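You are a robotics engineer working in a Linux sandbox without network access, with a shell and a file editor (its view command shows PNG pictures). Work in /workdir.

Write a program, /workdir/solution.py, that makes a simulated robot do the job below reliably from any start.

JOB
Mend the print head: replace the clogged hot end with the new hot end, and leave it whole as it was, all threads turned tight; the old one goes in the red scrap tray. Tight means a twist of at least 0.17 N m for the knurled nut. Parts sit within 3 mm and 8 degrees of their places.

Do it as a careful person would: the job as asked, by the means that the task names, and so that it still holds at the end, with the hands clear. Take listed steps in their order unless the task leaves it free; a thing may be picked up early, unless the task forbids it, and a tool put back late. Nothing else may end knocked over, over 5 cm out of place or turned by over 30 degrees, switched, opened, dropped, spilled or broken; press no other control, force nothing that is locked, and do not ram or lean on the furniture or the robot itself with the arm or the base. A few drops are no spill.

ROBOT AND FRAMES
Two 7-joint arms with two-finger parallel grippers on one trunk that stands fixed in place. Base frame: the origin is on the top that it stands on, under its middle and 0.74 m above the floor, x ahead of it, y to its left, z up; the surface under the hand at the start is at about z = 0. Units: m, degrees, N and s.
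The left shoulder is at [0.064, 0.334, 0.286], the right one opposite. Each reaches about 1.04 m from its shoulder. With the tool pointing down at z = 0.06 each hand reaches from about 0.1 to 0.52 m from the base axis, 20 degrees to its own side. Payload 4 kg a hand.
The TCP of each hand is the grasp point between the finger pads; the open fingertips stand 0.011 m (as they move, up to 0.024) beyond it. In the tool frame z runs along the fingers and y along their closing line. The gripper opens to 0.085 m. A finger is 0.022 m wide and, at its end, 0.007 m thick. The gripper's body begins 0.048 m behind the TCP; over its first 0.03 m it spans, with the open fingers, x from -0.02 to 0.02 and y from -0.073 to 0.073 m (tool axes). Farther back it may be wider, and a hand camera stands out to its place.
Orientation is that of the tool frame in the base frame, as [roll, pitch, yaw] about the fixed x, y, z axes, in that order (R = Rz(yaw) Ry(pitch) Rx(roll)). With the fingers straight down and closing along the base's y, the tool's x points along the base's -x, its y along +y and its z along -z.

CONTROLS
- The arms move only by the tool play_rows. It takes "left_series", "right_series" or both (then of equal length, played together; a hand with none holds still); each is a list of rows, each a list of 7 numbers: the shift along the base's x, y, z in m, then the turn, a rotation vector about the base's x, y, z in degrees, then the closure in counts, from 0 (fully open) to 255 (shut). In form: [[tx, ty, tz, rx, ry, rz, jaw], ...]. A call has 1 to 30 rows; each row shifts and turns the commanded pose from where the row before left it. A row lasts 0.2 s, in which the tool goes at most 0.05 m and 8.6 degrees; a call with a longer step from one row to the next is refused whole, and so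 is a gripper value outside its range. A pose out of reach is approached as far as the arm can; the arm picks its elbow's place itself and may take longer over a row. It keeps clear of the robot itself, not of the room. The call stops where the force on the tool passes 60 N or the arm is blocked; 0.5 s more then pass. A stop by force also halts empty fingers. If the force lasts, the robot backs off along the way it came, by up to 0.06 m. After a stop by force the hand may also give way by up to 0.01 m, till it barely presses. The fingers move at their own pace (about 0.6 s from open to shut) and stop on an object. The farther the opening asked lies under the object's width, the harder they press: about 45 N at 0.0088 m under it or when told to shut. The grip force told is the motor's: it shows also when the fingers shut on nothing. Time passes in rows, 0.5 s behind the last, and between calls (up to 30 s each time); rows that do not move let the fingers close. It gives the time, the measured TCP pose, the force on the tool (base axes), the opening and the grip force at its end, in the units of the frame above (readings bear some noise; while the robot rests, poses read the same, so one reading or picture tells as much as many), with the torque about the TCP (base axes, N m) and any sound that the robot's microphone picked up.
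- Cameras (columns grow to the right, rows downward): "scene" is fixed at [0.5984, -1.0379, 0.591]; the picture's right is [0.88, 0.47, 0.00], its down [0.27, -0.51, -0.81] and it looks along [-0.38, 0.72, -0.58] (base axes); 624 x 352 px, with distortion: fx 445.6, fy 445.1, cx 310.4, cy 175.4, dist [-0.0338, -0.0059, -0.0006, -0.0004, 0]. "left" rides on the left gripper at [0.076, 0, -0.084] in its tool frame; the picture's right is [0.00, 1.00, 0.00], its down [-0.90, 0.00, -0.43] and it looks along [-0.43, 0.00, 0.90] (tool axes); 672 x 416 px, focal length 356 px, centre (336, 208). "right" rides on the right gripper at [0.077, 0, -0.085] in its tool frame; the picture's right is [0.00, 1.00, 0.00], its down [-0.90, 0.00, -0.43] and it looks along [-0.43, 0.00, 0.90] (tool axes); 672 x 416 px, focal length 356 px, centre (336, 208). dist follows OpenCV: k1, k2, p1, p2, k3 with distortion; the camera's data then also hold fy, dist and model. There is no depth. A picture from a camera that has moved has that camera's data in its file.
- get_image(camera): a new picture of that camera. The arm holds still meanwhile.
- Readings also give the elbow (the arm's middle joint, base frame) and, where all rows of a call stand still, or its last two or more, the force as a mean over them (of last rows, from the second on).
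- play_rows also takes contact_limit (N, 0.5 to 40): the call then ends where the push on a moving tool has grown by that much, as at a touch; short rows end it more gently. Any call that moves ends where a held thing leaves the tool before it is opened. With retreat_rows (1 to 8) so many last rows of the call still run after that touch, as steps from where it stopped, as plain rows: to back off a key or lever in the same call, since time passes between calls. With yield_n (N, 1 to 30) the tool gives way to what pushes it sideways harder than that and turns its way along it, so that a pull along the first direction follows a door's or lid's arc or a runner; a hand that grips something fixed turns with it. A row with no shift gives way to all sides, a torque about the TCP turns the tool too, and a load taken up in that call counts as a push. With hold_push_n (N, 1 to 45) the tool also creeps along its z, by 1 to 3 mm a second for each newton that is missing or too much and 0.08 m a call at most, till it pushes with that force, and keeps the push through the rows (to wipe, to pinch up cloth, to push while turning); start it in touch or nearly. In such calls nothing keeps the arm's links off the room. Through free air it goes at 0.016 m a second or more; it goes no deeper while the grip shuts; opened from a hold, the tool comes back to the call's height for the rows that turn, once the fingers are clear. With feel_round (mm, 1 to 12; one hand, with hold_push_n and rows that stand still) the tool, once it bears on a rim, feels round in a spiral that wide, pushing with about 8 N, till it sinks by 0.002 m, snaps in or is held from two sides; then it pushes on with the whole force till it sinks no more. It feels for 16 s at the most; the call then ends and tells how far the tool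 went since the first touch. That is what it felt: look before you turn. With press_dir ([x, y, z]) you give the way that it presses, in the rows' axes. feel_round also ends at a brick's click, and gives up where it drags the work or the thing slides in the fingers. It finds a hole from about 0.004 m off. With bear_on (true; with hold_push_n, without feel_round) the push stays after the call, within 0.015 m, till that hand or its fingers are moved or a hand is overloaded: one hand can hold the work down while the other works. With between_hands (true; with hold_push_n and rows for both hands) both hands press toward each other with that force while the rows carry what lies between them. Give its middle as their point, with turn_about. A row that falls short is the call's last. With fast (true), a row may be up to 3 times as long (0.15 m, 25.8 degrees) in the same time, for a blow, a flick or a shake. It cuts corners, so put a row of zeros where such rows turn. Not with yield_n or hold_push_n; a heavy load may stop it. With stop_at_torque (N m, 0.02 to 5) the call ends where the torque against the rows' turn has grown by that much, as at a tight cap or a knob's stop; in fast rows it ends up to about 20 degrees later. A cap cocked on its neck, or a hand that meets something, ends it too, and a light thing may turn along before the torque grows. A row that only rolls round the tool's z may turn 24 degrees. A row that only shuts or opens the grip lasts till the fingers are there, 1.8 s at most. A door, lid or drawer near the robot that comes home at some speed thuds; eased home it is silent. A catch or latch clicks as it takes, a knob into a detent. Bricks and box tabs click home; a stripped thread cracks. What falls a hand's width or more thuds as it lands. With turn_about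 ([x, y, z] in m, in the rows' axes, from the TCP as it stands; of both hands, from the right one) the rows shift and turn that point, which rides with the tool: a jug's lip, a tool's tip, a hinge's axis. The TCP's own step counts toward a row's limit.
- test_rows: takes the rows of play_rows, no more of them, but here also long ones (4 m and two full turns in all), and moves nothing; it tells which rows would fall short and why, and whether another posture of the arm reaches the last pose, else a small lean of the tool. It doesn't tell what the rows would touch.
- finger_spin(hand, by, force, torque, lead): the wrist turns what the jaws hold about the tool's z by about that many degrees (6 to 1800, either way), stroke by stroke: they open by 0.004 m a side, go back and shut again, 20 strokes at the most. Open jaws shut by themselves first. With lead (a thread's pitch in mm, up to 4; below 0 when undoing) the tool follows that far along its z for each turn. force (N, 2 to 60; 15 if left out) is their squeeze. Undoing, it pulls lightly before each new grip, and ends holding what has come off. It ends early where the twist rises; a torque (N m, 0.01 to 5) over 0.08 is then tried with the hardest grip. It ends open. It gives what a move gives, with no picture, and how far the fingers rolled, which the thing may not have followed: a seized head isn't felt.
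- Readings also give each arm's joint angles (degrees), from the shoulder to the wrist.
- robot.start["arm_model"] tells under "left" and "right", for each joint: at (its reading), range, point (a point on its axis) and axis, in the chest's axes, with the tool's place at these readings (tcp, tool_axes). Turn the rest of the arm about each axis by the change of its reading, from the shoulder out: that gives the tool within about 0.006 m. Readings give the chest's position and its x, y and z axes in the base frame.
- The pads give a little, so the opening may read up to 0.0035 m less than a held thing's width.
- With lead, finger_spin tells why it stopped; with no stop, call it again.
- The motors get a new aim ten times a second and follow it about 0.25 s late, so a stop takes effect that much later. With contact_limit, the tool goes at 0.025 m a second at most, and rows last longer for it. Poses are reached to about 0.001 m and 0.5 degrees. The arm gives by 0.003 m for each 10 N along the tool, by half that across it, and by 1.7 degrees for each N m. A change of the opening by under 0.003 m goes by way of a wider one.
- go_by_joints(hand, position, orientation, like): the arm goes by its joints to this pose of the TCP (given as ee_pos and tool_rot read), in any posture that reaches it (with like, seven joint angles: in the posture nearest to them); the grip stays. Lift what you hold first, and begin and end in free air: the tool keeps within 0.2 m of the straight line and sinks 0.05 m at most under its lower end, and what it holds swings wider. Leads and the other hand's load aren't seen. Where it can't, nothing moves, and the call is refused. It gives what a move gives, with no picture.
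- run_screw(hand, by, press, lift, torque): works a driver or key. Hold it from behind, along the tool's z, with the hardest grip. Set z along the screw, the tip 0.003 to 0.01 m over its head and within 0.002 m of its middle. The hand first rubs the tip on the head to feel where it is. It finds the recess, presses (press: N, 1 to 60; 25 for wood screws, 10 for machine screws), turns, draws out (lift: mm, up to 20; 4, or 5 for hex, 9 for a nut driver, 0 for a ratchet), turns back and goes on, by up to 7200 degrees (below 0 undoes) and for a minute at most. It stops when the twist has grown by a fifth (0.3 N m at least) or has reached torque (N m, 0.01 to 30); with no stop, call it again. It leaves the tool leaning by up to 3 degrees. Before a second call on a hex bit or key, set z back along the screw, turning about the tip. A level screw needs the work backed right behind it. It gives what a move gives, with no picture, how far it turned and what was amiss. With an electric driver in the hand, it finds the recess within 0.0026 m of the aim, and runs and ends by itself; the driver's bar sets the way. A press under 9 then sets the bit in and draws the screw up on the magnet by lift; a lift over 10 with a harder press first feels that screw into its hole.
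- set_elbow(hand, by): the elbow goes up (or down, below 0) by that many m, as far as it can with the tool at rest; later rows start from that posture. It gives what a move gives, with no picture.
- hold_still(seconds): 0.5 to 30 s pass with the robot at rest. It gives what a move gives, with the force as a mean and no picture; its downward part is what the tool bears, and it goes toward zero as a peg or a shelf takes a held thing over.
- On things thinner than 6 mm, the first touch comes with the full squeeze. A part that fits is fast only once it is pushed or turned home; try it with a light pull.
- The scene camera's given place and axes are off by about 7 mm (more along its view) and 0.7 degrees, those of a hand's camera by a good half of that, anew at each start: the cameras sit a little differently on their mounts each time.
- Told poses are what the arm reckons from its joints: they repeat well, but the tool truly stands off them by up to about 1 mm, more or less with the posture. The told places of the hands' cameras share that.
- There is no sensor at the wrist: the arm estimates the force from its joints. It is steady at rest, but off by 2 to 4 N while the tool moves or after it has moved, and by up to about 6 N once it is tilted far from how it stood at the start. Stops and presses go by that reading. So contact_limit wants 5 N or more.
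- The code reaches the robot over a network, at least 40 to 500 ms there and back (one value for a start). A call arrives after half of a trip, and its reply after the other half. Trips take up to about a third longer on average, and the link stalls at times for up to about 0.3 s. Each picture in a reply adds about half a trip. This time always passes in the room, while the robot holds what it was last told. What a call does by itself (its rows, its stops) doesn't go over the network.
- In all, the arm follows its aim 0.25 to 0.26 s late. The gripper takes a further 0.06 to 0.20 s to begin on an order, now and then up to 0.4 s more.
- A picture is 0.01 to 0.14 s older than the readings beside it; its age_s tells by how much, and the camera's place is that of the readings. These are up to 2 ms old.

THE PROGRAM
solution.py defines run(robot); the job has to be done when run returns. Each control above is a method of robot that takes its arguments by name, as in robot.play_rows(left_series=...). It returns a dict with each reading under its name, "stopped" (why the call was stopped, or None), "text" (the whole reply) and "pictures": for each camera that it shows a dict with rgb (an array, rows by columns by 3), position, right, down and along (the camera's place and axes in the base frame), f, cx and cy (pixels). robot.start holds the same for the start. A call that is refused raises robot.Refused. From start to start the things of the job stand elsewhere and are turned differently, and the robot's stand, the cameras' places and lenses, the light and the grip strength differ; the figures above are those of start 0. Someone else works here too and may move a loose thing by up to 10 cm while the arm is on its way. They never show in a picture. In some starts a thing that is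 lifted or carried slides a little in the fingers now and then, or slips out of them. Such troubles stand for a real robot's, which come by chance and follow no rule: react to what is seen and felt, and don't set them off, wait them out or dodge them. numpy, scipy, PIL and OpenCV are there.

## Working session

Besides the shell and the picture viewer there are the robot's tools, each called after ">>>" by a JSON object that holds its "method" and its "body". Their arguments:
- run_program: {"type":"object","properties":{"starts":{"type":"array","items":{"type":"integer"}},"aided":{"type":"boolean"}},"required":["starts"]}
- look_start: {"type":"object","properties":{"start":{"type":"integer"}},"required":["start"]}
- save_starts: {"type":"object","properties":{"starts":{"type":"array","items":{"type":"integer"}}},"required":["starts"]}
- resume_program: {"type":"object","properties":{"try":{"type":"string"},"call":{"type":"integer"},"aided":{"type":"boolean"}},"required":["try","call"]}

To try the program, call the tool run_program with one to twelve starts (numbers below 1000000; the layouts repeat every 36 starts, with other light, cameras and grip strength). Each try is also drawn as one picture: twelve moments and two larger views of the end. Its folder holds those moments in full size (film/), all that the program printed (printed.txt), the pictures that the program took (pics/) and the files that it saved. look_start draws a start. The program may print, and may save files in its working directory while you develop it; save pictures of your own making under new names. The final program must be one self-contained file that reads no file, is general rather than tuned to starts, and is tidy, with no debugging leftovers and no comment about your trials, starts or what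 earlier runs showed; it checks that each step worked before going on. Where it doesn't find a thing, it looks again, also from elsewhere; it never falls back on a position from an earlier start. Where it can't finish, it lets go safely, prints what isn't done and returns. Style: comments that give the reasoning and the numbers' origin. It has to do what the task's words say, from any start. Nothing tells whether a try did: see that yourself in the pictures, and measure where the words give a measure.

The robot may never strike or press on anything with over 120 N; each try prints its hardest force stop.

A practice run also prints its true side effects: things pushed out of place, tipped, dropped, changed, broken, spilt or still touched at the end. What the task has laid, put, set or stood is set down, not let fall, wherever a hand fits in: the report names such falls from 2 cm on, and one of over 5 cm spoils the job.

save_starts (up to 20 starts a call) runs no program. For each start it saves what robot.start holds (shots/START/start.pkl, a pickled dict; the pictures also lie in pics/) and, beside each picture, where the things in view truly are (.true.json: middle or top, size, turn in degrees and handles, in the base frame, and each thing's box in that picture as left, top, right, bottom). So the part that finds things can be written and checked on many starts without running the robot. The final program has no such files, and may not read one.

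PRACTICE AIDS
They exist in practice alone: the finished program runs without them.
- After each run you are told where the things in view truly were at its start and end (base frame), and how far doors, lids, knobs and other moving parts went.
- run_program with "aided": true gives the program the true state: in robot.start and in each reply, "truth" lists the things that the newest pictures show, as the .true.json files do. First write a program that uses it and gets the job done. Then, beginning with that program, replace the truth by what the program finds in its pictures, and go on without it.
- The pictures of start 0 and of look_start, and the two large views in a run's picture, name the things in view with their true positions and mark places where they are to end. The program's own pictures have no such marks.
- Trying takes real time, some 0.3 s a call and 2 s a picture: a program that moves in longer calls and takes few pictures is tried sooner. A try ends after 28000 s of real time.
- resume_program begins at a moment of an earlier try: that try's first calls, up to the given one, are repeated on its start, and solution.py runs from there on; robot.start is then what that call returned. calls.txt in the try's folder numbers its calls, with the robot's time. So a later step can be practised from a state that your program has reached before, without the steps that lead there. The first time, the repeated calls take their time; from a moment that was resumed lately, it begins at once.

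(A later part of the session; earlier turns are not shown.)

```bash
cd /workdir && cat src/40_arm.py src/45_room.py
```

```text
# ---------------------------------------------------------------------------
# An arm with its hand and camera
# ---------------------------------------------------------------------------

UPPER_ARM, FOREARM, WRIST_TO_TCP = 0.4208, 0.3143, 0.3095    # from robot.start['arm_model']
WIDE_OPEN = 0.085
TOUCH = 6      # N; the force reading is off by up to 4 N on the move
HIGH = 0.34    # the leaflet, the tallest thing on the table, ends at 0.265


def downward(heading, lean=0.0):
    """Fingers down with the camera toward a heading, then leant about the closing line."""
    return turn(z=heading) @ turn(x=180) @ turn(y=lean)


def line(start, end, count):
    """Even steps from one pose to another, both included."""
    rotation = turn_between(start, end)
    return [shift(*(start + share * (end - start))[:3, 3]) @ turn(*share * rotation) @ shift(*-start[:3, 3]) @ start
            for share in np.linspace(0, 1, count + 1)]


def paced(curve, stops, step):
    """A path through the stops, in rows of at most this step and 8 of the 8.6 degrees allowed."""
    path = []
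    for start, end in zip(stops, stops[1:]):
        fine = curve(start, end, 12)
        rows = max(max(np.linalg.norm((b - a)[:3, 3]) / step, angle_between(a, b) / 8)
                   for a, b in zip(fine, fine[1:]))
        path[-1:] = curve(start, end, int(12 * rows) + 1)
    return path


class Arm:
    def __init__(self, robot, name):
        self.robot, self.name = robot, name
        model = robot.start['arm_model'][name]
        self.shoulder = np.r_[model['point'][0][:2], model['point'][1][2]] + robot.start['chest position']
        self.sense = -np.dot(model['axis'][6], model['tool_axes'][2])    # the arms are mirror images
        self.jaw = 0.0
        self.part = None                   # what it holds
        self.gripped = self.hold = None    # that part's pose in the tool's frame, at first and now
        self.refused = []                  # poses to which no way was found
        self.read(robot.start)
        self.mount = inverse(self.pose) @ told_camera(robot.start['pictures'][name])
        self.rest_azimuth, self.resting = self.posture(self.pose)[0], False

    def read(self, reply):
        self.pose = shift(*reply[f'{self.name}_ee_pos'])
        self.pose[:3, :3] = Rotation.from_euler('xyz', reply[f'{self.name}_tool_rot'], degrees=True).as_matrix()
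        self.opening = reply[f'{self.name}_grip_width']
        self.wound = self.sense * reply[f'{self.name}_joint angles'][6]
        self.elbow = reply[f'{self.name}_elbow'] - self.shoulder
        self.stopped = reply['stopped'] or ''
        if self.part and ('left the tool' in self.stopped or self.opening < 4 * MM):
            part, self.part = self.part, None
            part.pose = self.pose @ self.hold
            self.set_jaw(part.opening)
            raise part.lost(f'slipped out of the {self.name} hand')

    def rows(self, path):
        """The argument of play_rows or test_rows for a path that begins where the hand is."""
        return {f'{self.name}_series': [np.r_[(b - a)[:3, 3], turn_between(a, b), self.jaw].tolist()
                                        for a, b in zip(path, path[1:])]}

    def play(self, path, **limits):
        """Follows a path and tells whether one of the given limits ended it."""
        self.resting = False
        for first in range(0, len(path) - 1, 30):
            self.read(self.robot.play_rows(**self.rows(path[first:first + 31]), **limits))
            if self.stopped and not limits:
                raise OutOfReach(f'the {self.name} arm was stopped: {self.stopped}')
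            if self.stopped:
                return True
        return False

    def follow(self, path):
        """Plays a path through free air. An elbow that has strayed would meet the wall or the
        trunk in the end, so it is put back at the first pose where raising it does that."""
        stray, usual = self.stray_swivel(), self.usual_swivel(np.array(path))
        for i in np.flatnonzero((usual * np.sign(stray) > -3) & (abs(stray) > 8))[:1]:
            self.play(path[:i + 1])
            self.raise_elbow(self.joints(path[i][None], usual[i])[1][0, 2] - self.elbow[2])
            path = path[i:]
        self.play(path)

    def raise_elbow(self, by):
        self.read(self.robot.set_elbow(hand=self.name, by=max(by, 0.01)))

    def can_follow(self, path, *onward):
        picks = np.unique(np.linspace(0, len(path) - 1, 31 - len(onward)).round().astype(int))
        return 'fall short' not in self.robot.test_rows(**self.rows([*np.array(path)[picks], *onward]))['text']

    def move(self, goal, step=0.02, **limits):
        return self.play(paced(line, [self.pose, goal], step), **limits)

    def wait(self):
        """Right after a move the reading may still be 0.8 mm from where the hand comes to rest."""
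        self.read(self.robot.hold_still(seconds=0.5))

    def settle(self, goal):
        """Takes out what is left of a move's error; the joints stick below about 0.3 mm."""
        for _ in range(3):
            self.wait()
            if apart(self.pose, goal) < 0.25 * MM and np.linalg.norm(turn_between(self.pose, goal)) < 0.3:
                return
            self.move(goal)
        self.wait()

    def home_in(self, goal):
        """Comes down to a pose and tells whether it touched something on the way.

        Joint friction drags a sinking hand up to 1 mm aside. Each stage takes that out
        while going on downward, so that the friction stays as it is.
        """
        for above in (4 * MM, 2 * MM, 0):
            if self.move(raised(goal, above), 3 * MM, contact_limit=TOUCH + 2):
                return True
        return False

    def spin(self, **options):
        """Turns what is between the fingers and tells whether it resisted with the twist asked for."""
        self.read(self.robot.finger_spin(hand=self.name, **options))
        return 'rose to the torque' in self.stopped

    def set_jaw(self, opening):
        """Sets the opening for the rows that follow."""
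        self.jaw = float(np.clip(255 * (1 - opening / WIDE_OPEN), 0, 255))

    def open_to(self, opening):
        self.set_jaw(opening)
        self.play([self.pose] * 3)

    def picture(self):
        self.wait()
        return View(self.robot.get_image(camera=self.name)['pictures'][self.name], self)

    def balls(self):
        """The hand with what it holds, or with the fingers both as they are and as they will be."""
        other = self.part.balls(self.hold) if self.part else hand_balls(WIDE_OPEN * (1 - self.jaw / 255))
        return np.vstack([hand_balls(self.opening), other])

    def posture(self, tool):
        """A pose as the arm has it: the wrist's azimuth and radius round the shoulder, the
        TCP's height, the hand's lean (two numbers) and its twist, which joint 7 takes up."""
        wrist = (tool @ shift(z=-WRIST_TO_TCP))[:3, 3] - self.shoulder
        local = turn(z=-bearing(wrist)) @ tool @ turn(x=180)
        lean = unit(np.cross(UP, local[:3, 2])) * tilt(local)
        twist = bearing((turn(*-lean) @ local)[:, 0])
        return np.r_[bearing(wrist), np.hypot(*wrist[:2]), tool[2, 3], lean[:2], twist]

    def present_posture(self):
        """Spinning a nut can leave the twist beyond half a turn; joint 7 tells on which side."""
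        posture = self.posture(self.pose)
        return np.r_[posture[:5], self.wound + wrap(posture[5] - self.wound)]

    def pose_of(self, azimuth, radius, z, lean_x=0.0, lean_y=0.0, twist=0.0):
        wrist = shift(*self.shoulder) @ turn(z=azimuth) @ shift(x=radius)
        return at_height(wrist @ turn(lean_x, lean_y) @ downward(twist) @ shift(z=WRIST_TO_TCP), z)

    def rest_pose(self, azimuth):
        return self.pose_of(azimuth, 0.37, HIGH)

    def nearest_first(self, twists):
        return sorted(twists, reverse=bool(self.wound > 0))

    def swing(self, start, end, count):
        """A path between two postures: it stays in reach and never winds the wrist past its end."""
        return [self.pose_of(*posture) for posture in np.linspace(start, end, count + 1)]

    def joints(self, tools, swivel=0.0):
        """Wrist and elbow, from the shoulder, for a stack of poses and the elbow's swivel from upright."""
        wrist = tools[:, :3, 3] - WRIST_TO_TCP * tools[:, :3, 2] - self.shoulder
        span, along = np.linalg.norm(wrist, axis=1, keepdims=True), unit(wrist)
        ahead = ((UPPER_ARM ** 2 - FOREARM ** 2) / span + span) / 2
        upright, swivel = unit(UP - along * along[:, 2:]), np.radians(swivel)[..., None]
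        out = np.cos(swivel) * upright + np.sin(swivel) * np.cross(upright, along)
        return wrist, ahead * along + np.sqrt(np.maximum(UPPER_ARM ** 2 - ahead ** 2, 0)) * out

    def usual_swivel(self, tools):
        """The arm swivels its elbow by about half of the hand's sideways lean and against a fifth of its twist."""
        outward = unit(self.joints(tools)[0] * [1, 1, 0])
        lean = np.degrees(np.arcsin(np.cross(tools[:, :3, 2], outward)[:, 2]))
        return 0.55 * lean - 0.2 * bearing(np.einsum('ni,nij->jn', outward, tools[:, :3, :3]))

    def stray_swivel(self):
        """How far the elbow is swivelled beyond that; it adds up with each loop that the hand makes."""
        along = unit(self.joints(self.pose[None])[0][0])
        side = unit(np.cross(UP, along))
        return bearing([self.elbow @ np.cross(along, side), self.elbow @ side]) - self.usual_swivel(self.pose[None])[0]

    def elbows(self, tools):
        """For a stack of poses, the two outermost places that the elbow may take."""
        return self.shoulder + self.joints(tools, self.usual_swivel(tools) + [[-12], [12]])[1]

    def strain(self, tools):
        """For a stack of poses, how near the arm is to a limit: 0 at ease, 1 at the limit."""
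        wrist, elbow = self.joints(tools)
        forearm, outward = (np.einsum('ni,nij->jn', unit(v), tools[:, :3, :3])
                            for v in (wrist - elbow, wrist * [1, 1, 0]))
        span, bend = np.linalg.norm(wrist, axis=1), np.degrees(np.arccos(forearm[2]))
        # The joints end at spans of 0.245 and 0.735 m, a bend of 117 and a twist of 175 degrees.
        # With hardly any bend the wrist is singular and has to spin to follow the hand.
        measures = ((span, 0.33, 0.27), (span, 0.66, 0.72), (bend, 95, 113), (bend, 25, 8),
                    (abs(bearing(forearm)), 100, 155), (abs(bearing(outward)), 100, 155),
                    (abs(bearing(wrist.T)), 85, 105))
        return np.max([(value - easy) / (limit - easy) for value, easy, limit in measures], axis=0).clip(0)


# ---------------------------------------------------------------------------
# Parts, the ways to hold them, and what the hands must keep clear of
# ---------------------------------------------------------------------------

LEANS = range(-50, 51, 10)    # a grip leant by 40 and set down leant by 50 rights a fallen part
UPRIGHT, UPSIDE_DOWN = np.eye(4), turn(y=180)
ON_EDGE = [turn(x=90), turn(x=-90), turn(y=90), turn(y=-90)]
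TIPPING = [turn(y=45), turn(y=-45)]    # a hot end, 22 by 16 mm, falls flat from any tilt under 54 degrees
PAD = np.array([[x, 0, -back] for x in range(-10, 11, 2) for back in range(0, 37, 2) if abs(x) - back < 9]) * MM


class Part:
    """A loose part. closings are the directions, in its frame, along which the pads may
    close on it, and depth is how many mm they reach down its sides."""

    def __init__(self, name, shape, colours, closings, depth):
        self.name, self.shape, self.colours = name, shape, colours
        self.closings, self.depth = np.vstack([closings, np.negative(closings)]), depth * MM
        self.width, self.height = 2 * shape.high[0], shape.high[2]
        self.opening = self.width + 0.010
        self.middle = UP * self.height / 2
        self.points = np.array(list(itertools.product(*np.linspace(shape.low, shape.high, 4).T)))
        self.is_hot_end = shape in (NEW_HOT_END, OLD_HOT_END)
        self.pose = self.last_seen = self.seat = None    # no pose while it is held or lost

    def lost(self, why):
        """Forgets where it is, so that it will be searched for, and gives the trouble to raise."""
        self.pose, self.last_seen = None, self.pose
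        return Trouble(f'the {self.name} {why}')

    def block(self, pose):
        return inverse(pose), self.shape.low, self.shape.high, 0

    def balls(self, pose):
        return np.c_[apply(pose, self.points), np.zeros(len(self.points))]

    def on_stud(self):
        return self.shape is NUT and self.pose is not None and apart(self.pose, self.seat) < 2 * MM \
            and tilt(self.pose) < 8 and (self.pose - self.seat)[2, 3] < 7 * MM

    def seated(self):
        """Well within the 3 mm and 8 degrees that the job allows; a nut may stop at any turn."""
        return (self.pose is not None and np.linalg.norm((self.pose - self.seat)[:3, 3]) < 2 * MM
                and (tilt(self.pose) if self.shape is NUT else angle_between(self.pose, self.seat)) < 5)

    def flipped(self, pose):
        return pose @ shift(z=self.height) @ UPSIDE_DOWN

    def plainest(self, pose):
        """Of the poses with the same outline: a nut's with x level, and for the others
        the more upright one that is least turned from how they were last seen."""
        if self.shape is NUT:
            return pose @ turn(z=bearing(pose[2, :2]) + 90)
        if self.shape is not CLAMP:
            pose = min((pose, self.flipped(pose)), key=tilt)
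        period = 360 if self.is_hot_end else 180 if self.shape is CLAMP else 90
        return min((pose @ turn(z=yaw) for yaw in range(0, 360, period)),
                   key=lambda twin: angle_between(twin, self.last_seen))

    def held_square(self, hold):
        """Whether it sits straight enough in the fingers to be fitted; a nut is spun about their axis."""
        off_axis, lean = (2 * MM, 4) if self.shape is NUT else (6 * MM, 8)
        return (abs(apply(hold, self.middle)[0]) < off_axis and tilt(hold) > 180 - lean
                and abs(hold[2, 3] - tip_reach(self.width) - self.height + self.depth) < 2.5 * MM)

    def grips(self, pose, leans=LEANS, slide=0.0):
        """The tool's poses, in the part's frame, that take it from above as it lies, slide off its middle."""
        level = min([UPRIGHT, UPSIDE_DOWN] + ON_EDGE, key=lambda attitude: tilt(pose @ attitude.T))
        middle, top = apply(level, self.middle), apply(level, self.shape.corners)[:, 2].max()
        grips = []
        for across, lean in itertools.product(apply(level, self.closings), leans):
            if abs(across[2]) < 0.01:
                tool = downward(bearing(across) + 90, lean)
                pad = apply(tool, PAD + UP * tip_reach(self.width))
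                rise = top - self.depth - pad[:, 2].min()
                # The patch of the pad that meets the part is centred on it.
                touch = pad[pad[:, 2] + rise < top].mean(axis=0) + slide * np.cross(UP, across)
                grips.append(level.T @ shift(*(middle - touch)[:2], rise) @ tool)
        return np.array(grips).reshape(-1, 4, 4)


def hand_balls(opening):
    """Rows of (x, y, z, radius) that fill the hand, in the tool's frame."""
    tip, gap = tip_reach(opening) / MM, opening / 2 / MM
    finger = np.array([*itertools.product((-7.5, 0, 7.5), [gap + 3.5], tip - np.array([4, 13, 23, 33]), [3.5]),
                       *itertools.product((-3, 3), [gap + 9], tip - np.array([16, 26, 36]), [5.5]),
                       *itertools.product((-5, 5), (gap + 10, gap + 23), [tip - 51], [10]),
                       *itertools.product((-7, 7), (22, 40, 56), [-72], [14])])
    body = [(0, 0, -68, 20), (0, 0, -115, 44), (-35, 0, -105, 28)] + [(0, 0, -z, 50) for z in (160, 210, 260, 310)]
    cameras = [(79, 0, -103, 24), (65, -25, -165, 28), (65, 25, -165, 28)]
    return np.vstack([finger, finger * [1, -1, 1, 1], body, cameras]) * MM


def block(pose, half_x, half_y, top, margin=0.0):
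    """An obstacle in mm that reaches down into the table, with a margin all round."""
    high = np.array([half_x, half_y, top]) * MM
    return inverse(pose), np.r_[-high[:2], -1], high, margin * MM


TABLE = block(np.eye(4), 2000, 2000, 0)


def distances(blocks, points):
    """From each block to each of the points."""
    columns = np.ascontiguousarray(points.reshape(-1, 3).T)
    for into, low, high, margin in blocks:
        local = into[:3, :3] @ columns + (into[:3, 3] - (low + high) / 2)[:, None]
        beyond = np.maximum(np.abs(local) - (high - low)[:, None] / 2, 0)
        yield np.sqrt(np.einsum('in,in->n', beyond, beyond)).reshape(points.shape[:-1]) - margin


def clearances(blocks, tools, balls):
    """For each block and each of a stack of the tool's poses, the gap that the balls leave."""
    batches = np.array_split(tools, len(tools) * len(balls) // 40000 + 1)    # to keep the arrays small
    return np.hstack([[(gaps - balls[:, 3]).min(axis=1) for gaps in distances(blocks, apply(batch, balls[:, :3]))]
                      for batch in batches])


class Room:
    """What is known of the things on the table."""

    def __init__(self, arms):
        self.arms = arms
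        x, y, z = np.eye(3)
        all_round = np.c_[circle(1, corners=12), np.zeros(12)][:6]
        self.nuts = [Part(f'{which} nut', NUT, [YELLOW], all_round, 11.5) for which in ('first', 'second')]
        self.guard = Part('fan guard', GUARD, [YELLOW], [x, y], 7)
        self.fan = Part('fan', FAN, [DARK], [x, y], 12)
        self.clamp = Part('clamp', CLAMP, [TEAL], [x, y], 18)
        # A hot end lies between two guides of 4 mm, which the fingertips must stay above.
        self.old = Part('clogged hot end', OLD_HOT_END, [BROWN], [x, z], 9)
        self.new = Part('new hot end', NEW_HOT_END, [RED, BLUE], [x, z], 9)
        self.parts = self.nuts + [self.guard, self.fan, self.clamp, self.old, self.new]
        self.head = self.leaflet = self.tray = self.bare = None
        self.wall = np.array([0, 0, 0, 1])   # a plane; this one is clear of everything
        self.uneven = []                     # poses where something unseen was felt
        self.kept_free = np.zeros((0, 4))    # balls where the hands will be with the hot ends

    def posts(self, arm=None):
        """The robot as obstacles for an arm: the trunk, the arms' columns and the other arm at
        rest, all as wide as the robot itself keeps clear of them."""
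        posts = [block(shift(*xy), 0, 0, 1000, 60) for xy in [(0, 0)] + [a.shoulder[:2] for a in self.arms]]
        return posts + [block(shift(*other.shoulder) @ turn(z=other.rest_azimuth) @ shift(x=0.23), 230, 0, 1000, 60)
                        for other in self.arms if arm and other is not arm]

    def set_head(self, head):
        """Places the whole head, with its parts in their seats."""
        self.head = head
        seats = [(*stud, NUT_Z) for stud in STUDS] + [(0, 0, z) for z in (GUARD_Z, FAN_Z, CLAMP_Z, HOT_END_Z)]
        for part, seat in zip(self.parts, seats):
            part.pose = part.seat = head @ shift(*np.multiply(seat, MM))
        self.new.seat = self.old.seat

    def set_leaflet(self, leaflet):
        """The leaflet stands at the back of the table. A wall runs along there, 0.44 m behind the rail."""
        self.leaflet = leaflet
        forward = -self.head[:3, 1] * np.sign((inverse(self.head) @ leaflet)[1, 3])
        self.wall = np.r_[forward, 0.44 - forward @ self.head[:3, 3]]

    def margin_in_tray(self, poses):
        """How far the old hot end in these poses stays from the walls; inside, the tray is 92 by 122 mm."""
        corners = apply(inverse(self.tray) @ poses, OLD_HOT_END.corners)
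        return ([0.046, 0.061] - np.abs(corners[..., :2])).min(axis=(-1, -2))

    def others(self, part):
        return [other for other in self.parts if other is not part and other.pose is not None]

    def blocks(self, without=None):
        """The things on the table as obstacles."""
        blocks = [part.block(part.pose) for part in self.others(without)]
        if self.head is not None:
            # The carriage plate reaches out 50 mm under the nozzle and 40 mm the other way.
            blocks += [block(at_height(self.new.seat, 0) @ shift(y=-5 * MM), 42, 45, 30),
                       block(self.head, 130, 10, 23, 1), block(self.head, 38, 26, CLAMP_Z)]
            blocks += [block(self.head @ shift(x=x * MM), 13, 33, 8) for x in (-116, 116)]    # the rail's feet
            blocks += [block(self.head @ shift(x * MM, y * MM), 2, 2, STUD_TIP_Z) for x, y in STUDS]
        if self.leaflet is not None:
            blocks.append(block(self.leaflet @ SHEET_LEAN @ shift(y=0.149), 210, 149, 0, 12))
        if self.tray is not None:
            blocks.append(block(self.tray, 50, 65, 4))
            blocks += [block(self.tray @ shift(x=x * MM), 2, 65, 22, 2) for x in (-48, 48)]
            blocks += [block(self.tray @ shift(y=y * MM), 50, 2, 22, 2) for y in (-63, 63)]
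        return blocks

    def has_space(self, part, pose):
        """Whether a part could really be there: over its seat, or not inside the table or another thing."""
        from_seat = apply(pose, part.middle) - apply(part.seat, part.middle)
        if np.hypot(*from_seat[:2]) < part.width / 5 and from_seat[2] > -3 * MM:
            return True
        solids = [(*solid, 0) for *solid, _ in self.blocks(part) + [TABLE]]
        core = apply(pose, part.middle + 0.7 * (part.points - part.middle))
        return np.mean(np.min(list(distances(solids, core)), axis=0) <= 0) < 0.2

    def wall_gaps(self, arm, tools):
        """For a stack of poses, how far the hand and the elbow, which is 0.12 m thick, stay from the wall."""
        balls, planes = hand_balls(WIDE_OPEN)[-10:], self.wall @ tools
        hand = planes[:, :3] @ balls[:, :3].T + planes[:, 3:] - balls[:, 3]
        elbow = arm.elbows(tools) @ self.wall[:3] + self.wall[3] - 0.06
        return np.minimum(hand.min(axis=1), elbow.min(axis=0))

    def effort(self, arm, tools, opening, without=None):
        """How awkward each of an array of poses is for an arm; infinite where it is impossible."""
        stack = tools.reshape(-1, 4, 4)
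        effort = np.full(len(stack), np.inf)
        some = np.flatnonzero(stack[:, 2, 2] < -0.5)    # hands come from above, leant by 60 degrees at most
        strain = np.where(self.wall_gaps(arm, stack[some]) > 0, arm.strain(stack[some]), 1)
        for refused in arm.refused:
            strain[(apart(stack[some], refused) < 0.02) & (angle_between(stack[some], refused) < 12)] = 1
        some, strain = some[strain < 1], strain[strain < 1]
        gaps = clearances(self.blocks(without) + self.posts(arm) + [TABLE], stack[some], hand_balls(opening))
        crowding = np.where(gaps > 1 * MM, (1 - gaps / 0.02).clip(0) ** 2, np.inf).sum(axis=0)
        effort[some] = 2 * strain ** 2 + np.arccos(np.minimum(-stack[some, 2, 2], 1)) + crowding
        return effort.reshape(tools.shape[:-2])

    def spots(self, part, attitudes):
        """Poses for a part on bare table, and what it costs that other things are near."""
        turns = np.array([lying(part.shape, turn(z=yaw) @ attitude, (0, 0))
                          for yaw in range(0, 360, 30) for attitude in attitudes])
        poses = np.array([shift(*place) @ turns for place in self.bare.places()]).reshape(-1, 4, 4)
        margins = self.bare.margin(apply(poses, part.points)).min(axis=1)
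        poses, margins = poses[margins > 0.004], margins[margins > 0.004]
        gaps = clearances(self.blocks(part) + self.posts(), poses, part.balls(UPRIGHT)).min(axis=0)
        costs = np.where(gaps > 0.008, (1 - np.minimum(gaps, margins + 0.008) / 0.03).clip(0), np.inf)
        costs += sum(20 * (apart(poses, pose) < 0.05) for pose in self.uneven)
        if not part.is_hot_end and len(self.kept_free):
            costs += 20 * (clearances([part.block(UPRIGHT)], inverse(poses), self.kept_free)[0] < 0.01)
        return poses[np.isfinite(costs)], costs[np.isfinite(costs)]

    def things(self, without=None):
        """(shape, pose) of what may hide a part or be mistaken for it."""
        things = [(part.shape, part.pose) for part in self.others(without)]
        things += [(CARRIAGE, self.head), (STUD_SHAPE, self.head), (TRAY, self.tray)]
        if self.leaflet is not None:
            things.append((SHEET, self.leaflet @ SHEET_LEAN))
        return [(shape, pose) for shape, pose in things if pose is not None and shape is not without]

    def out_of_sight(self, eye, points, without=None):
        return np.any([shape.hides(apply(inverse(pose), eye), apply(inverse(pose), points))
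                       for shape, pose in self.things(without)], axis=0)

    def hidden(self, view, without=None):
        """The pixels that the fingers, shadows or other known things may account for."""
        hidden = view.fingers | view.dim
        for shape, pose in self.things(without):
            colours = range(9) if shape is SHEET else [prism.colour for prism in shape.prisms if prism.colour]
            hidden |= grown(view.cover(shape, pose), 4) & np.isin(view.colours, [*colours, DARK])
        return hidden
```

```bash
cd /workdir && cat src/50_mover.py src/55_finder.py
```

```text
# ---------------------------------------------------------------------------
# Getting about
# ---------------------------------------------------------------------------

class Mover:
    """Takes one hand at a time through free air while the other rests out of the way."""

    def __init__(self, arms, room):
        self.arms, self.room = arms, room

    def travel(self, arm, goal, *onward):
        """Goes to a goal, provided that the arm will reach the onward poses from there too."""
        for other in self.arms:
            if other is not arm:
                self.rest(other)
        self._go(arm, goal, *onward)

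    def make_room(self, arm, head):
        """Has an arm rest farther out to its own side: 0.45 m from the head, or as far as the wall lets it."""
        azimuths = np.linspace(bearing(head[:3, 3] - arm.shoulder), np.copysign(80, arm.shoulder[1]), 100)
        poses = np.array([arm.rest_pose(azimuth) for azimuth in azimuths])
        room = np.where(np.minimum.accumulate(self.room.wall_gaps(arm, poses)) > 0.02, apart(poses, head), 0)
        arm.rest_azimuth = azimuths[room.clip(max=0.45).argmax()]
        arm.resting &= apart(arm.pose, arm.rest_pose(arm.rest_azimuth)) < 0.01

    def rest(self, arm):
        if not arm.resting:
            self._go(arm, arm.rest_pose(arm.rest_azimuth))
            arm.resting = True

    def _go(self, arm, goal, *onward):
        for path in itertools.islice(self._routes(arm, goal), 8):
            if arm.can_follow(path, *onward):
                with contextlib.suppress(OutOfReach):
                    arm.follow(path)
                if np.linalg.norm((goal - arm.pose)[:3, 3]) < 4 * MM and angle_between(goal, arm.pose) < 3:
                    return
                break
        arm.refused.append(goal)
        arm.raise_elbow(0.2)    # upright, it is the farthest from everything
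        raise OutOfReach(f'the {arm.name} hand cannot get to {goal[:3, 3].round(3)}')

    def _routes(self, arm, goal):
        """Up, across and down, no higher than the things on the way need.

        After the direct route come ever longer ones, on which the hand turns where it is clear
        of the robot's posts. Last come those that graze the posts, for the robot itself to judge.
        """
        def closes_in(gaps, leeway):
            return gaps.min() < min(0, gaps[0], gaps[-1]) - leeway

        start, balls, blocks = arm.pose, arm.balls(), self.room.blocks() + [TABLE]
        step = 0.015 if arm.part else 0.035
        first, last = arm.present_posture(), arm.posture(goal)
        detours = [[np.r_[azimuth, radius, end[2:5], np.clip(end[5], -150, 150)] for end in (first, last)]
                   for azimuth in range(-90, 91, 10) for radius in (0.31, 0.4, 0.49, 0.58)]
        detours.sort(key=lambda stops: apart(start, arm.pose_of(*stops[0])) + apart(arm.pose_of(*stops[1]), goal))
        for leeway, stops in itertools.product((2 * MM, 0.04), [[]] + detours):
            across = np.array(paced(arm.swing, [first, *stops, last], step))
            if (closes_in(clearances(self.room.posts(arm), across, balls).min(axis=0), leeway)
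                    or closes_in(self.room.wall_gaps(arm, across), 0.01)):
                continue
            heights, low = across[:, 2, 3], np.arange(len(across))
            while len(low):
                low = low[(clearances(blocks, across[low], balls).min(axis=0) < 0.012) & (heights[low] < HIGH)]
                heights[low] += 0.005
            # One hump, begun a little early because the arm cuts corners.
            early = ndimage.maximum_filter1d(heights, 3)
            heights[:] = np.minimum(np.maximum.accumulate(early), np.maximum.accumulate(early[::-1])[::-1])
            yield paced(line, [start, across[0], *across, across[-1], goal], 1.2 * step)

    def look_at(self, arm, point, like, without=None, backs=(0.07, 0.11, 0.16)):
        """A view of a point from a pose near to like, with nothing in the way.

        The camera's axis crosses the tool's 0.075 m beyond the TCP, so the tool is aimed at it.
        """
        choices = np.array(list(itertools.product(range(0, 360, 30), (0, 20, -20, 40), backs)))
        tools = np.array([shift(*point) @ downward(bearing(like[:, 1]) + 90 + swing, lean) @ shift(z=-back)
                          for swing, lean, back in choices])
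        # Judged 25 mm lower than it is, to stay clear of a part that lies on top of what is known.
        costs = np.max([self.room.effort(arm, raised(tools, -0.025), opening)
                        for opening in np.linspace(0, WIDE_OPEN, 4)], axis=0)
        costs += angle_between(tools, like) / 60 + 15 * choices[:, 2] + np.where(arm.strain(tools) < 1, 0, np.inf)
        disc = point + np.c_[np.vstack([circle(radius) for radius in (0.01, 0.02, 0.03)]), np.zeros(72)]
        for i in np.flatnonzero(np.isfinite(costs)):
            costs[i] += 10 * self.room.out_of_sight((tools[i] @ arm.mount)[:3, 3], disc, without).mean()
        if np.isinf(costs.min()):
            raise OutOfReach(f'the {arm.name} hand cannot look at {point.round(3)}')
        return self.look_from(arm, tools[costs.argmin()])

    def look_from(self, arm, tool):
        """Open fingers hide the least; they open only there, where there is room."""
        self.travel(arm, tool)
        if arm.jaw and not arm.part:
            arm.open_to(WIDE_OPEN)
        return arm.picture()

    def nearer_arm(self, point):
        """The arm that stands more at ease over a point."""
        def strain(arm):
            tool = shift(*point[:2], 0.12) @ downward(bearing(point - arm.shoulder))
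            return arm.strain(tool[None])[0]
        return min(self.arms, key=strain)

    def look_round(self, point):
        """Four views from high over a point, a quarter turn apart: they cover 0.35 m all round."""
        arm, views = self.nearer_arm(point), []
        for twist in arm.nearest_first((-135, -45, 45, 135)):
            poses = np.array([arm.pose_of(azimuth, radius, HIGH, twist=twist)
                              for azimuth in range(-100, 101, 4) for radius in np.arange(0.3, 0.59, 0.04)])
            gaps = clearances(self.room.posts(arm), poses, hand_balls(WIDE_OPEN)).min(axis=0)
            clear = poses[np.minimum(gaps, self.room.wall_gaps(arm, poses)) > 0.01]
            views.append(self.look_from(arm, clear[apart(clear, shift(*point)).argmin()]))
        return views

# ---------------------------------------------------------------------------
# Finding things, and finding them again
# ---------------------------------------------------------------------------

STANDING = [turn(z=yaw) for yaw in range(0, 360, 15)]
LYING = [yaw @ attitude for attitude in [UPRIGHT, UPSIDE_DOWN] + ON_EDGE for yaw in STANDING]
ASKEW = [turn(*vector) for vector in Rotation.random(400, 0).as_rotvec(degrees=True)]
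RECOGNISED = 0.5    # a part in its true pose has a likeness of 0.6 to 0.9, a look-alike about 0.4


class Sighting:
    """Some views of a part, with what other things account for masked out."""

    def __init__(self, room, part, views):
        self.shape, self.views = part if part is TRAY else part.shape, views
        self.hidden = [room.hidden(view, part) for view in views]
        own = [prism.colour for prism in self.shape.prisms if prism.colour] + [DARK]
        self.covered = [view.fingers | ~grown(~hidden | np.isin(view.colours, own), 2)
                        for view, hidden in zip(views, self.hidden)]

    def overlap(self, pose):
        return np.mean([view.overlap(self.shape, pose, mask) for view, mask in zip(self.views, self.hidden)])

    def support(self, pose):
        return np.mean([view.support(self.shape, pose, mask) for view, mask in zip(self.views, self.covered)])

    def fitted(self, pose, spread, pivot=None):
        """(likeness, pose) after fitting the edges: a harmonic mean, so colours and edges must both agree."""
        pose = fit_pose(list(zip(self.views, self.covered)), self.shape, pose, np.add(spread, 0.01), pivot)
        overlap, support = self.overlap(pose), self.support(pose)
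        return 2 * overlap * support / (overlap + support + 1e-9), pose

    def tracked(self, pose, spread, pivot=None):
        """The better fit: from where it is expected, or from where its colours lead."""
        near = self.fitted(pose, spread, pivot)
        steps = np.where(np.array(spread) >= 1, 2, 0) * spread
        far = self.fitted(climb(self.overlap, pose, steps, pivot)[1], spread, pivot)
        return far if far[0] > near[0] + 0.03 else near


def nearest_to_rays(rays, guess):
    """The place nearest to sight lines, given as (eye, point); a guess settles what they leave open."""
    weights, pull = 0.001 * np.eye(3), 0.001 * guess
    for eye, point in rays:
        across = np.eye(3) - np.outer(unit(point - eye), unit(point - eye))
        weights, pull = weights + across, pull + across @ eye
    return np.linalg.solve(weights, pull)


def fan_face(view, pose, inner, outer):
    """The brightness in a ring on the fan's top, radii in mm, as seen from straight above."""
    x, y = np.meshgrid(*[np.linspace(-outer, outer, 37)] * 2)
    patch = sample(view.image.mean(axis=2), view.project(apply(pose, np.dstack([x, y, 15 + 0 * x]) * MM)))
    return cv2.GaussianBlur(patch, (0, 0), 1)[(np.hypot(x, y) >= inner) & (np.hypot(x, y) <= outer)]


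def hub_label(view, pose):
    """The print on the fan's hub, scaled for correlation."""
    hub = fan_face(view, pose, 0, 7.3)
    return unit(hub - hub.mean())


class Finder:
    def __init__(self, room, mover):
        self.room, self.mover = room, mover
        self.fan_label = None

    def wide_views(self, pose):
        """Sets of views round where a thing was last, then round the head and both ends of its rail."""
        for centre in [pose] + [self.room.head @ shift(x=x) for x in (0, 0.22, -0.22)]:
            yield self.mover.look_round(centre[:3, 3])

    def glimpses(self, thing, views, attitudes):
        """(overlap, pose) for what may be a part or the tray lying on the table, the best first."""
        shape, colours = (TRAY, [RED]) if thing is TRAY else (thing.shape, thing.colours)
        return best_first(entry for view in views
                          for entry in find_by_colour(view, self.room.hidden(view, thing), shape, colours, attitudes))

    def find_tray(self, sets_of_views):
        for views in sets_of_views:
            for overlap, pose in self.glimpses(TRAY, views, STANDING[:12])[:1]:
                if overlap > 0.7:
                    sights = [(view, view.fingers) for view in views]
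                    self.room.tray = fit_pose(sights, TRAY, pose, [3, 3, 0.01, 0.01, 0.01, 3])
                    return
        raise Trouble('the scrap tray was not found')

    def check_tray(self, view):
        """Corrects the tray's pose from a close view, or looks round for it if it has gone."""
        likeness, pose = Sighting(self.room, TRAY, [view]).tracked(self.room.tray, [2, 2, 0, 0, 0, 2])
        if likeness > RECOGNISED:
            self.room.tray = pose
        else:
            self.find_tray(self.wide_views(self.room.tray))

    def check(self, arm, part, like):
        """Looks at a part where it should be, corrects its pose and returns the view.

        One view gives two of three directions: on a stud the height is open, elsewhere the place.
        """
        spread = [0.3, 0.3, 2] if part.on_stud() else [2, 2, 0]
        spread += [0, 0, 0 if part.shape is NUT and abs(part.pose[2, 2]) > 0.9 else 3]
        for swing in (0, 90, -90):
            view = self.mover.look_at(arm, apply(part.pose, part.middle), turn(z=swing) @ like, part)
            likeness, pose = Sighting(self.room, part, [view]).tracked(part.pose, spread)
            if likeness > RECOGNISED:
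                part.pose = self.by_label(part, pose, [view])
                return view
        raise part.lost('is not where it was')

    def by_label(self, part, pose, views):
        """Only the white label on its top tells the fan's faces and sides apart; it is learnt at the first look."""
        if part.shape is not FAN:
            return pose
        if self.fan_label is None:
            self.fan_label = hub_label(views[0], pose)
            return pose
        _, view, face = best_first((unit((view.camera - pose)[:3, 3]) @ face[:3, 2], view, face)
                                   for view in views for face in (pose, part.flipped(pose)))[0]
        if np.percentile(fan_face(view, face, 0, 8), 80) < 2.4 * np.median(fan_face(view, face, 12, 24)):
            return part.flipped(face)
        return max((face @ turn(z=yaw) for yaw in range(0, 360, 90)),
                   key=lambda turned: hub_label(view, turned) @ self.fan_label)

    def candidates(self, part, views):
        """Distinct places where a part may lie, first those that look most like it in all the views."""
        sighting, places = Sighting(self.room, part, views), []
        fits = [sighting.fitted(pose, [3, 3, 0, 0, 0, 5]) for overlap, pose in self.glimpses(part, views, LYING)
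                if overlap > 0.3 and apart(pose, self.room.head) < 0.5]
        for _, pose in best_first((likeness - 0.5 * apart(pose, part.last_seen), pose) for likeness, pose in fits):
            if all(np.linalg.norm(apply(pose, part.middle) - place) > 0.04 for place in places):
                places.append(apply(pose, part.middle))
        return places

    def search(self, part):
        """Finds a part that has fallen or was moved, however it lies."""
        for views in self.wide_views(part.last_seen):
            for place in self.candidates(part, views)[:2] + [apply(part.last_seen, part.middle)]:
                with contextlib.suppress(OutOfReach):
                    if self.examine(part, place):
                        return
        raise Trouble(f'the {part.name} was not found')

    def close_in(self, part, point):
        """Views from three sides of the part's colours near a point, and where in space these are."""
        arm = self.mover.nearer_arm(point)
        views = [self.mover.look_at(arm, point, downward(bearing(point - arm.shoulder) + twist), part, (0.1, 0.14, 0.18))
                 for twist in arm.nearest_first((-100, 0, 100))]
        rays = []
        for view in views:
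            patches = best_first((area / (0.03 + np.linalg.norm(middle - point)), middle) for middle, area
                                 in view.patches(part.colours, self.room.hidden(view, part), point[2])
                                 if np.linalg.norm(middle - point) < 0.1)
            rays += [(view.camera[:3, 3], middle) for _, middle in patches[:1]]
        return views, nearest_to_rays(rays, point)

    def examine(self, part, point):
        """Tells whether the part is near a point, and if so sets its pose."""
        views, middle = self.close_in(part, point)
        if 0.025 < np.linalg.norm(middle - point) < 0.12 and middle[2] > 0:
            views, middle = self.close_in(part, middle)
        sighting = Sighting(self.room, part, views)
        flat = [lying(part.shape, attitude, middle) for attitude in LYING]
        level, askew = ([shift(*middle) @ attitude @ shift(*-part.middle) for attitude in attitudes]
                        for attitudes in (LYING, ASKEW))
        fits = []
        # Flat on the table and back in its seat are the simpler explanations, so they have a head start.
        for poses, spread, bonus in ((flat, [3, 3, 0, 0, 0, 5], 0.04), ([part.seat], [1, 1, 2, 0, 0, 1], 0.04),
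                                     (level, [3, 3, 3, 6, 6, 6], 0), (askew, [3, 3, 3, 6, 6, 6], 0),
                                     ([part.seat], [3, 3, 3, 6, 6, 6], 0)):
            for pose in sorted(poses, key=sighting.overlap)[-10:]:
                likeness, pose = sighting.tracked(pose, spread, shift(*apply(pose, part.middle)))
                fits.append((likeness + bonus if self.room.has_space(part, pose) else 0, pose))
        likeness, pose = best_first(fits)[0]
        if likeness > RECOGNISED:
            part.pose = self.by_label(part, part.plainest(pose), views)
        return likeness > RECOGNISED

    def measure_hold(self, arm):
        """Sees how a part sits between the pads.

        One picture hardly tells height from a shift across the fingers. The grip fixes the
        latter to about 0.5 mm, whereas weight and squeeze can slide a part down or up.
        """
        view = arm.picture()
        sighting, pivot = Sighting(self.room, arm.part, [view]), view.tool @ shift(z=tip_reach(arm.opening) - 0.005)
        likeness, pose = best_first(sighting.fitted(raised(view.tool @ arm.gripped, by * MM), [0.3, 0.2, 2, 0, 2, 0], pivot)
                                    for by in range(-12, 7, 2))[0]
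        if likeness > RECOGNISED:
            arm.hold = inverse(view.tool) @ pose
        view.fingers |= grown(view.cover(arm.part.shape, view.tool @ arm.hold), 4)
        return view
```

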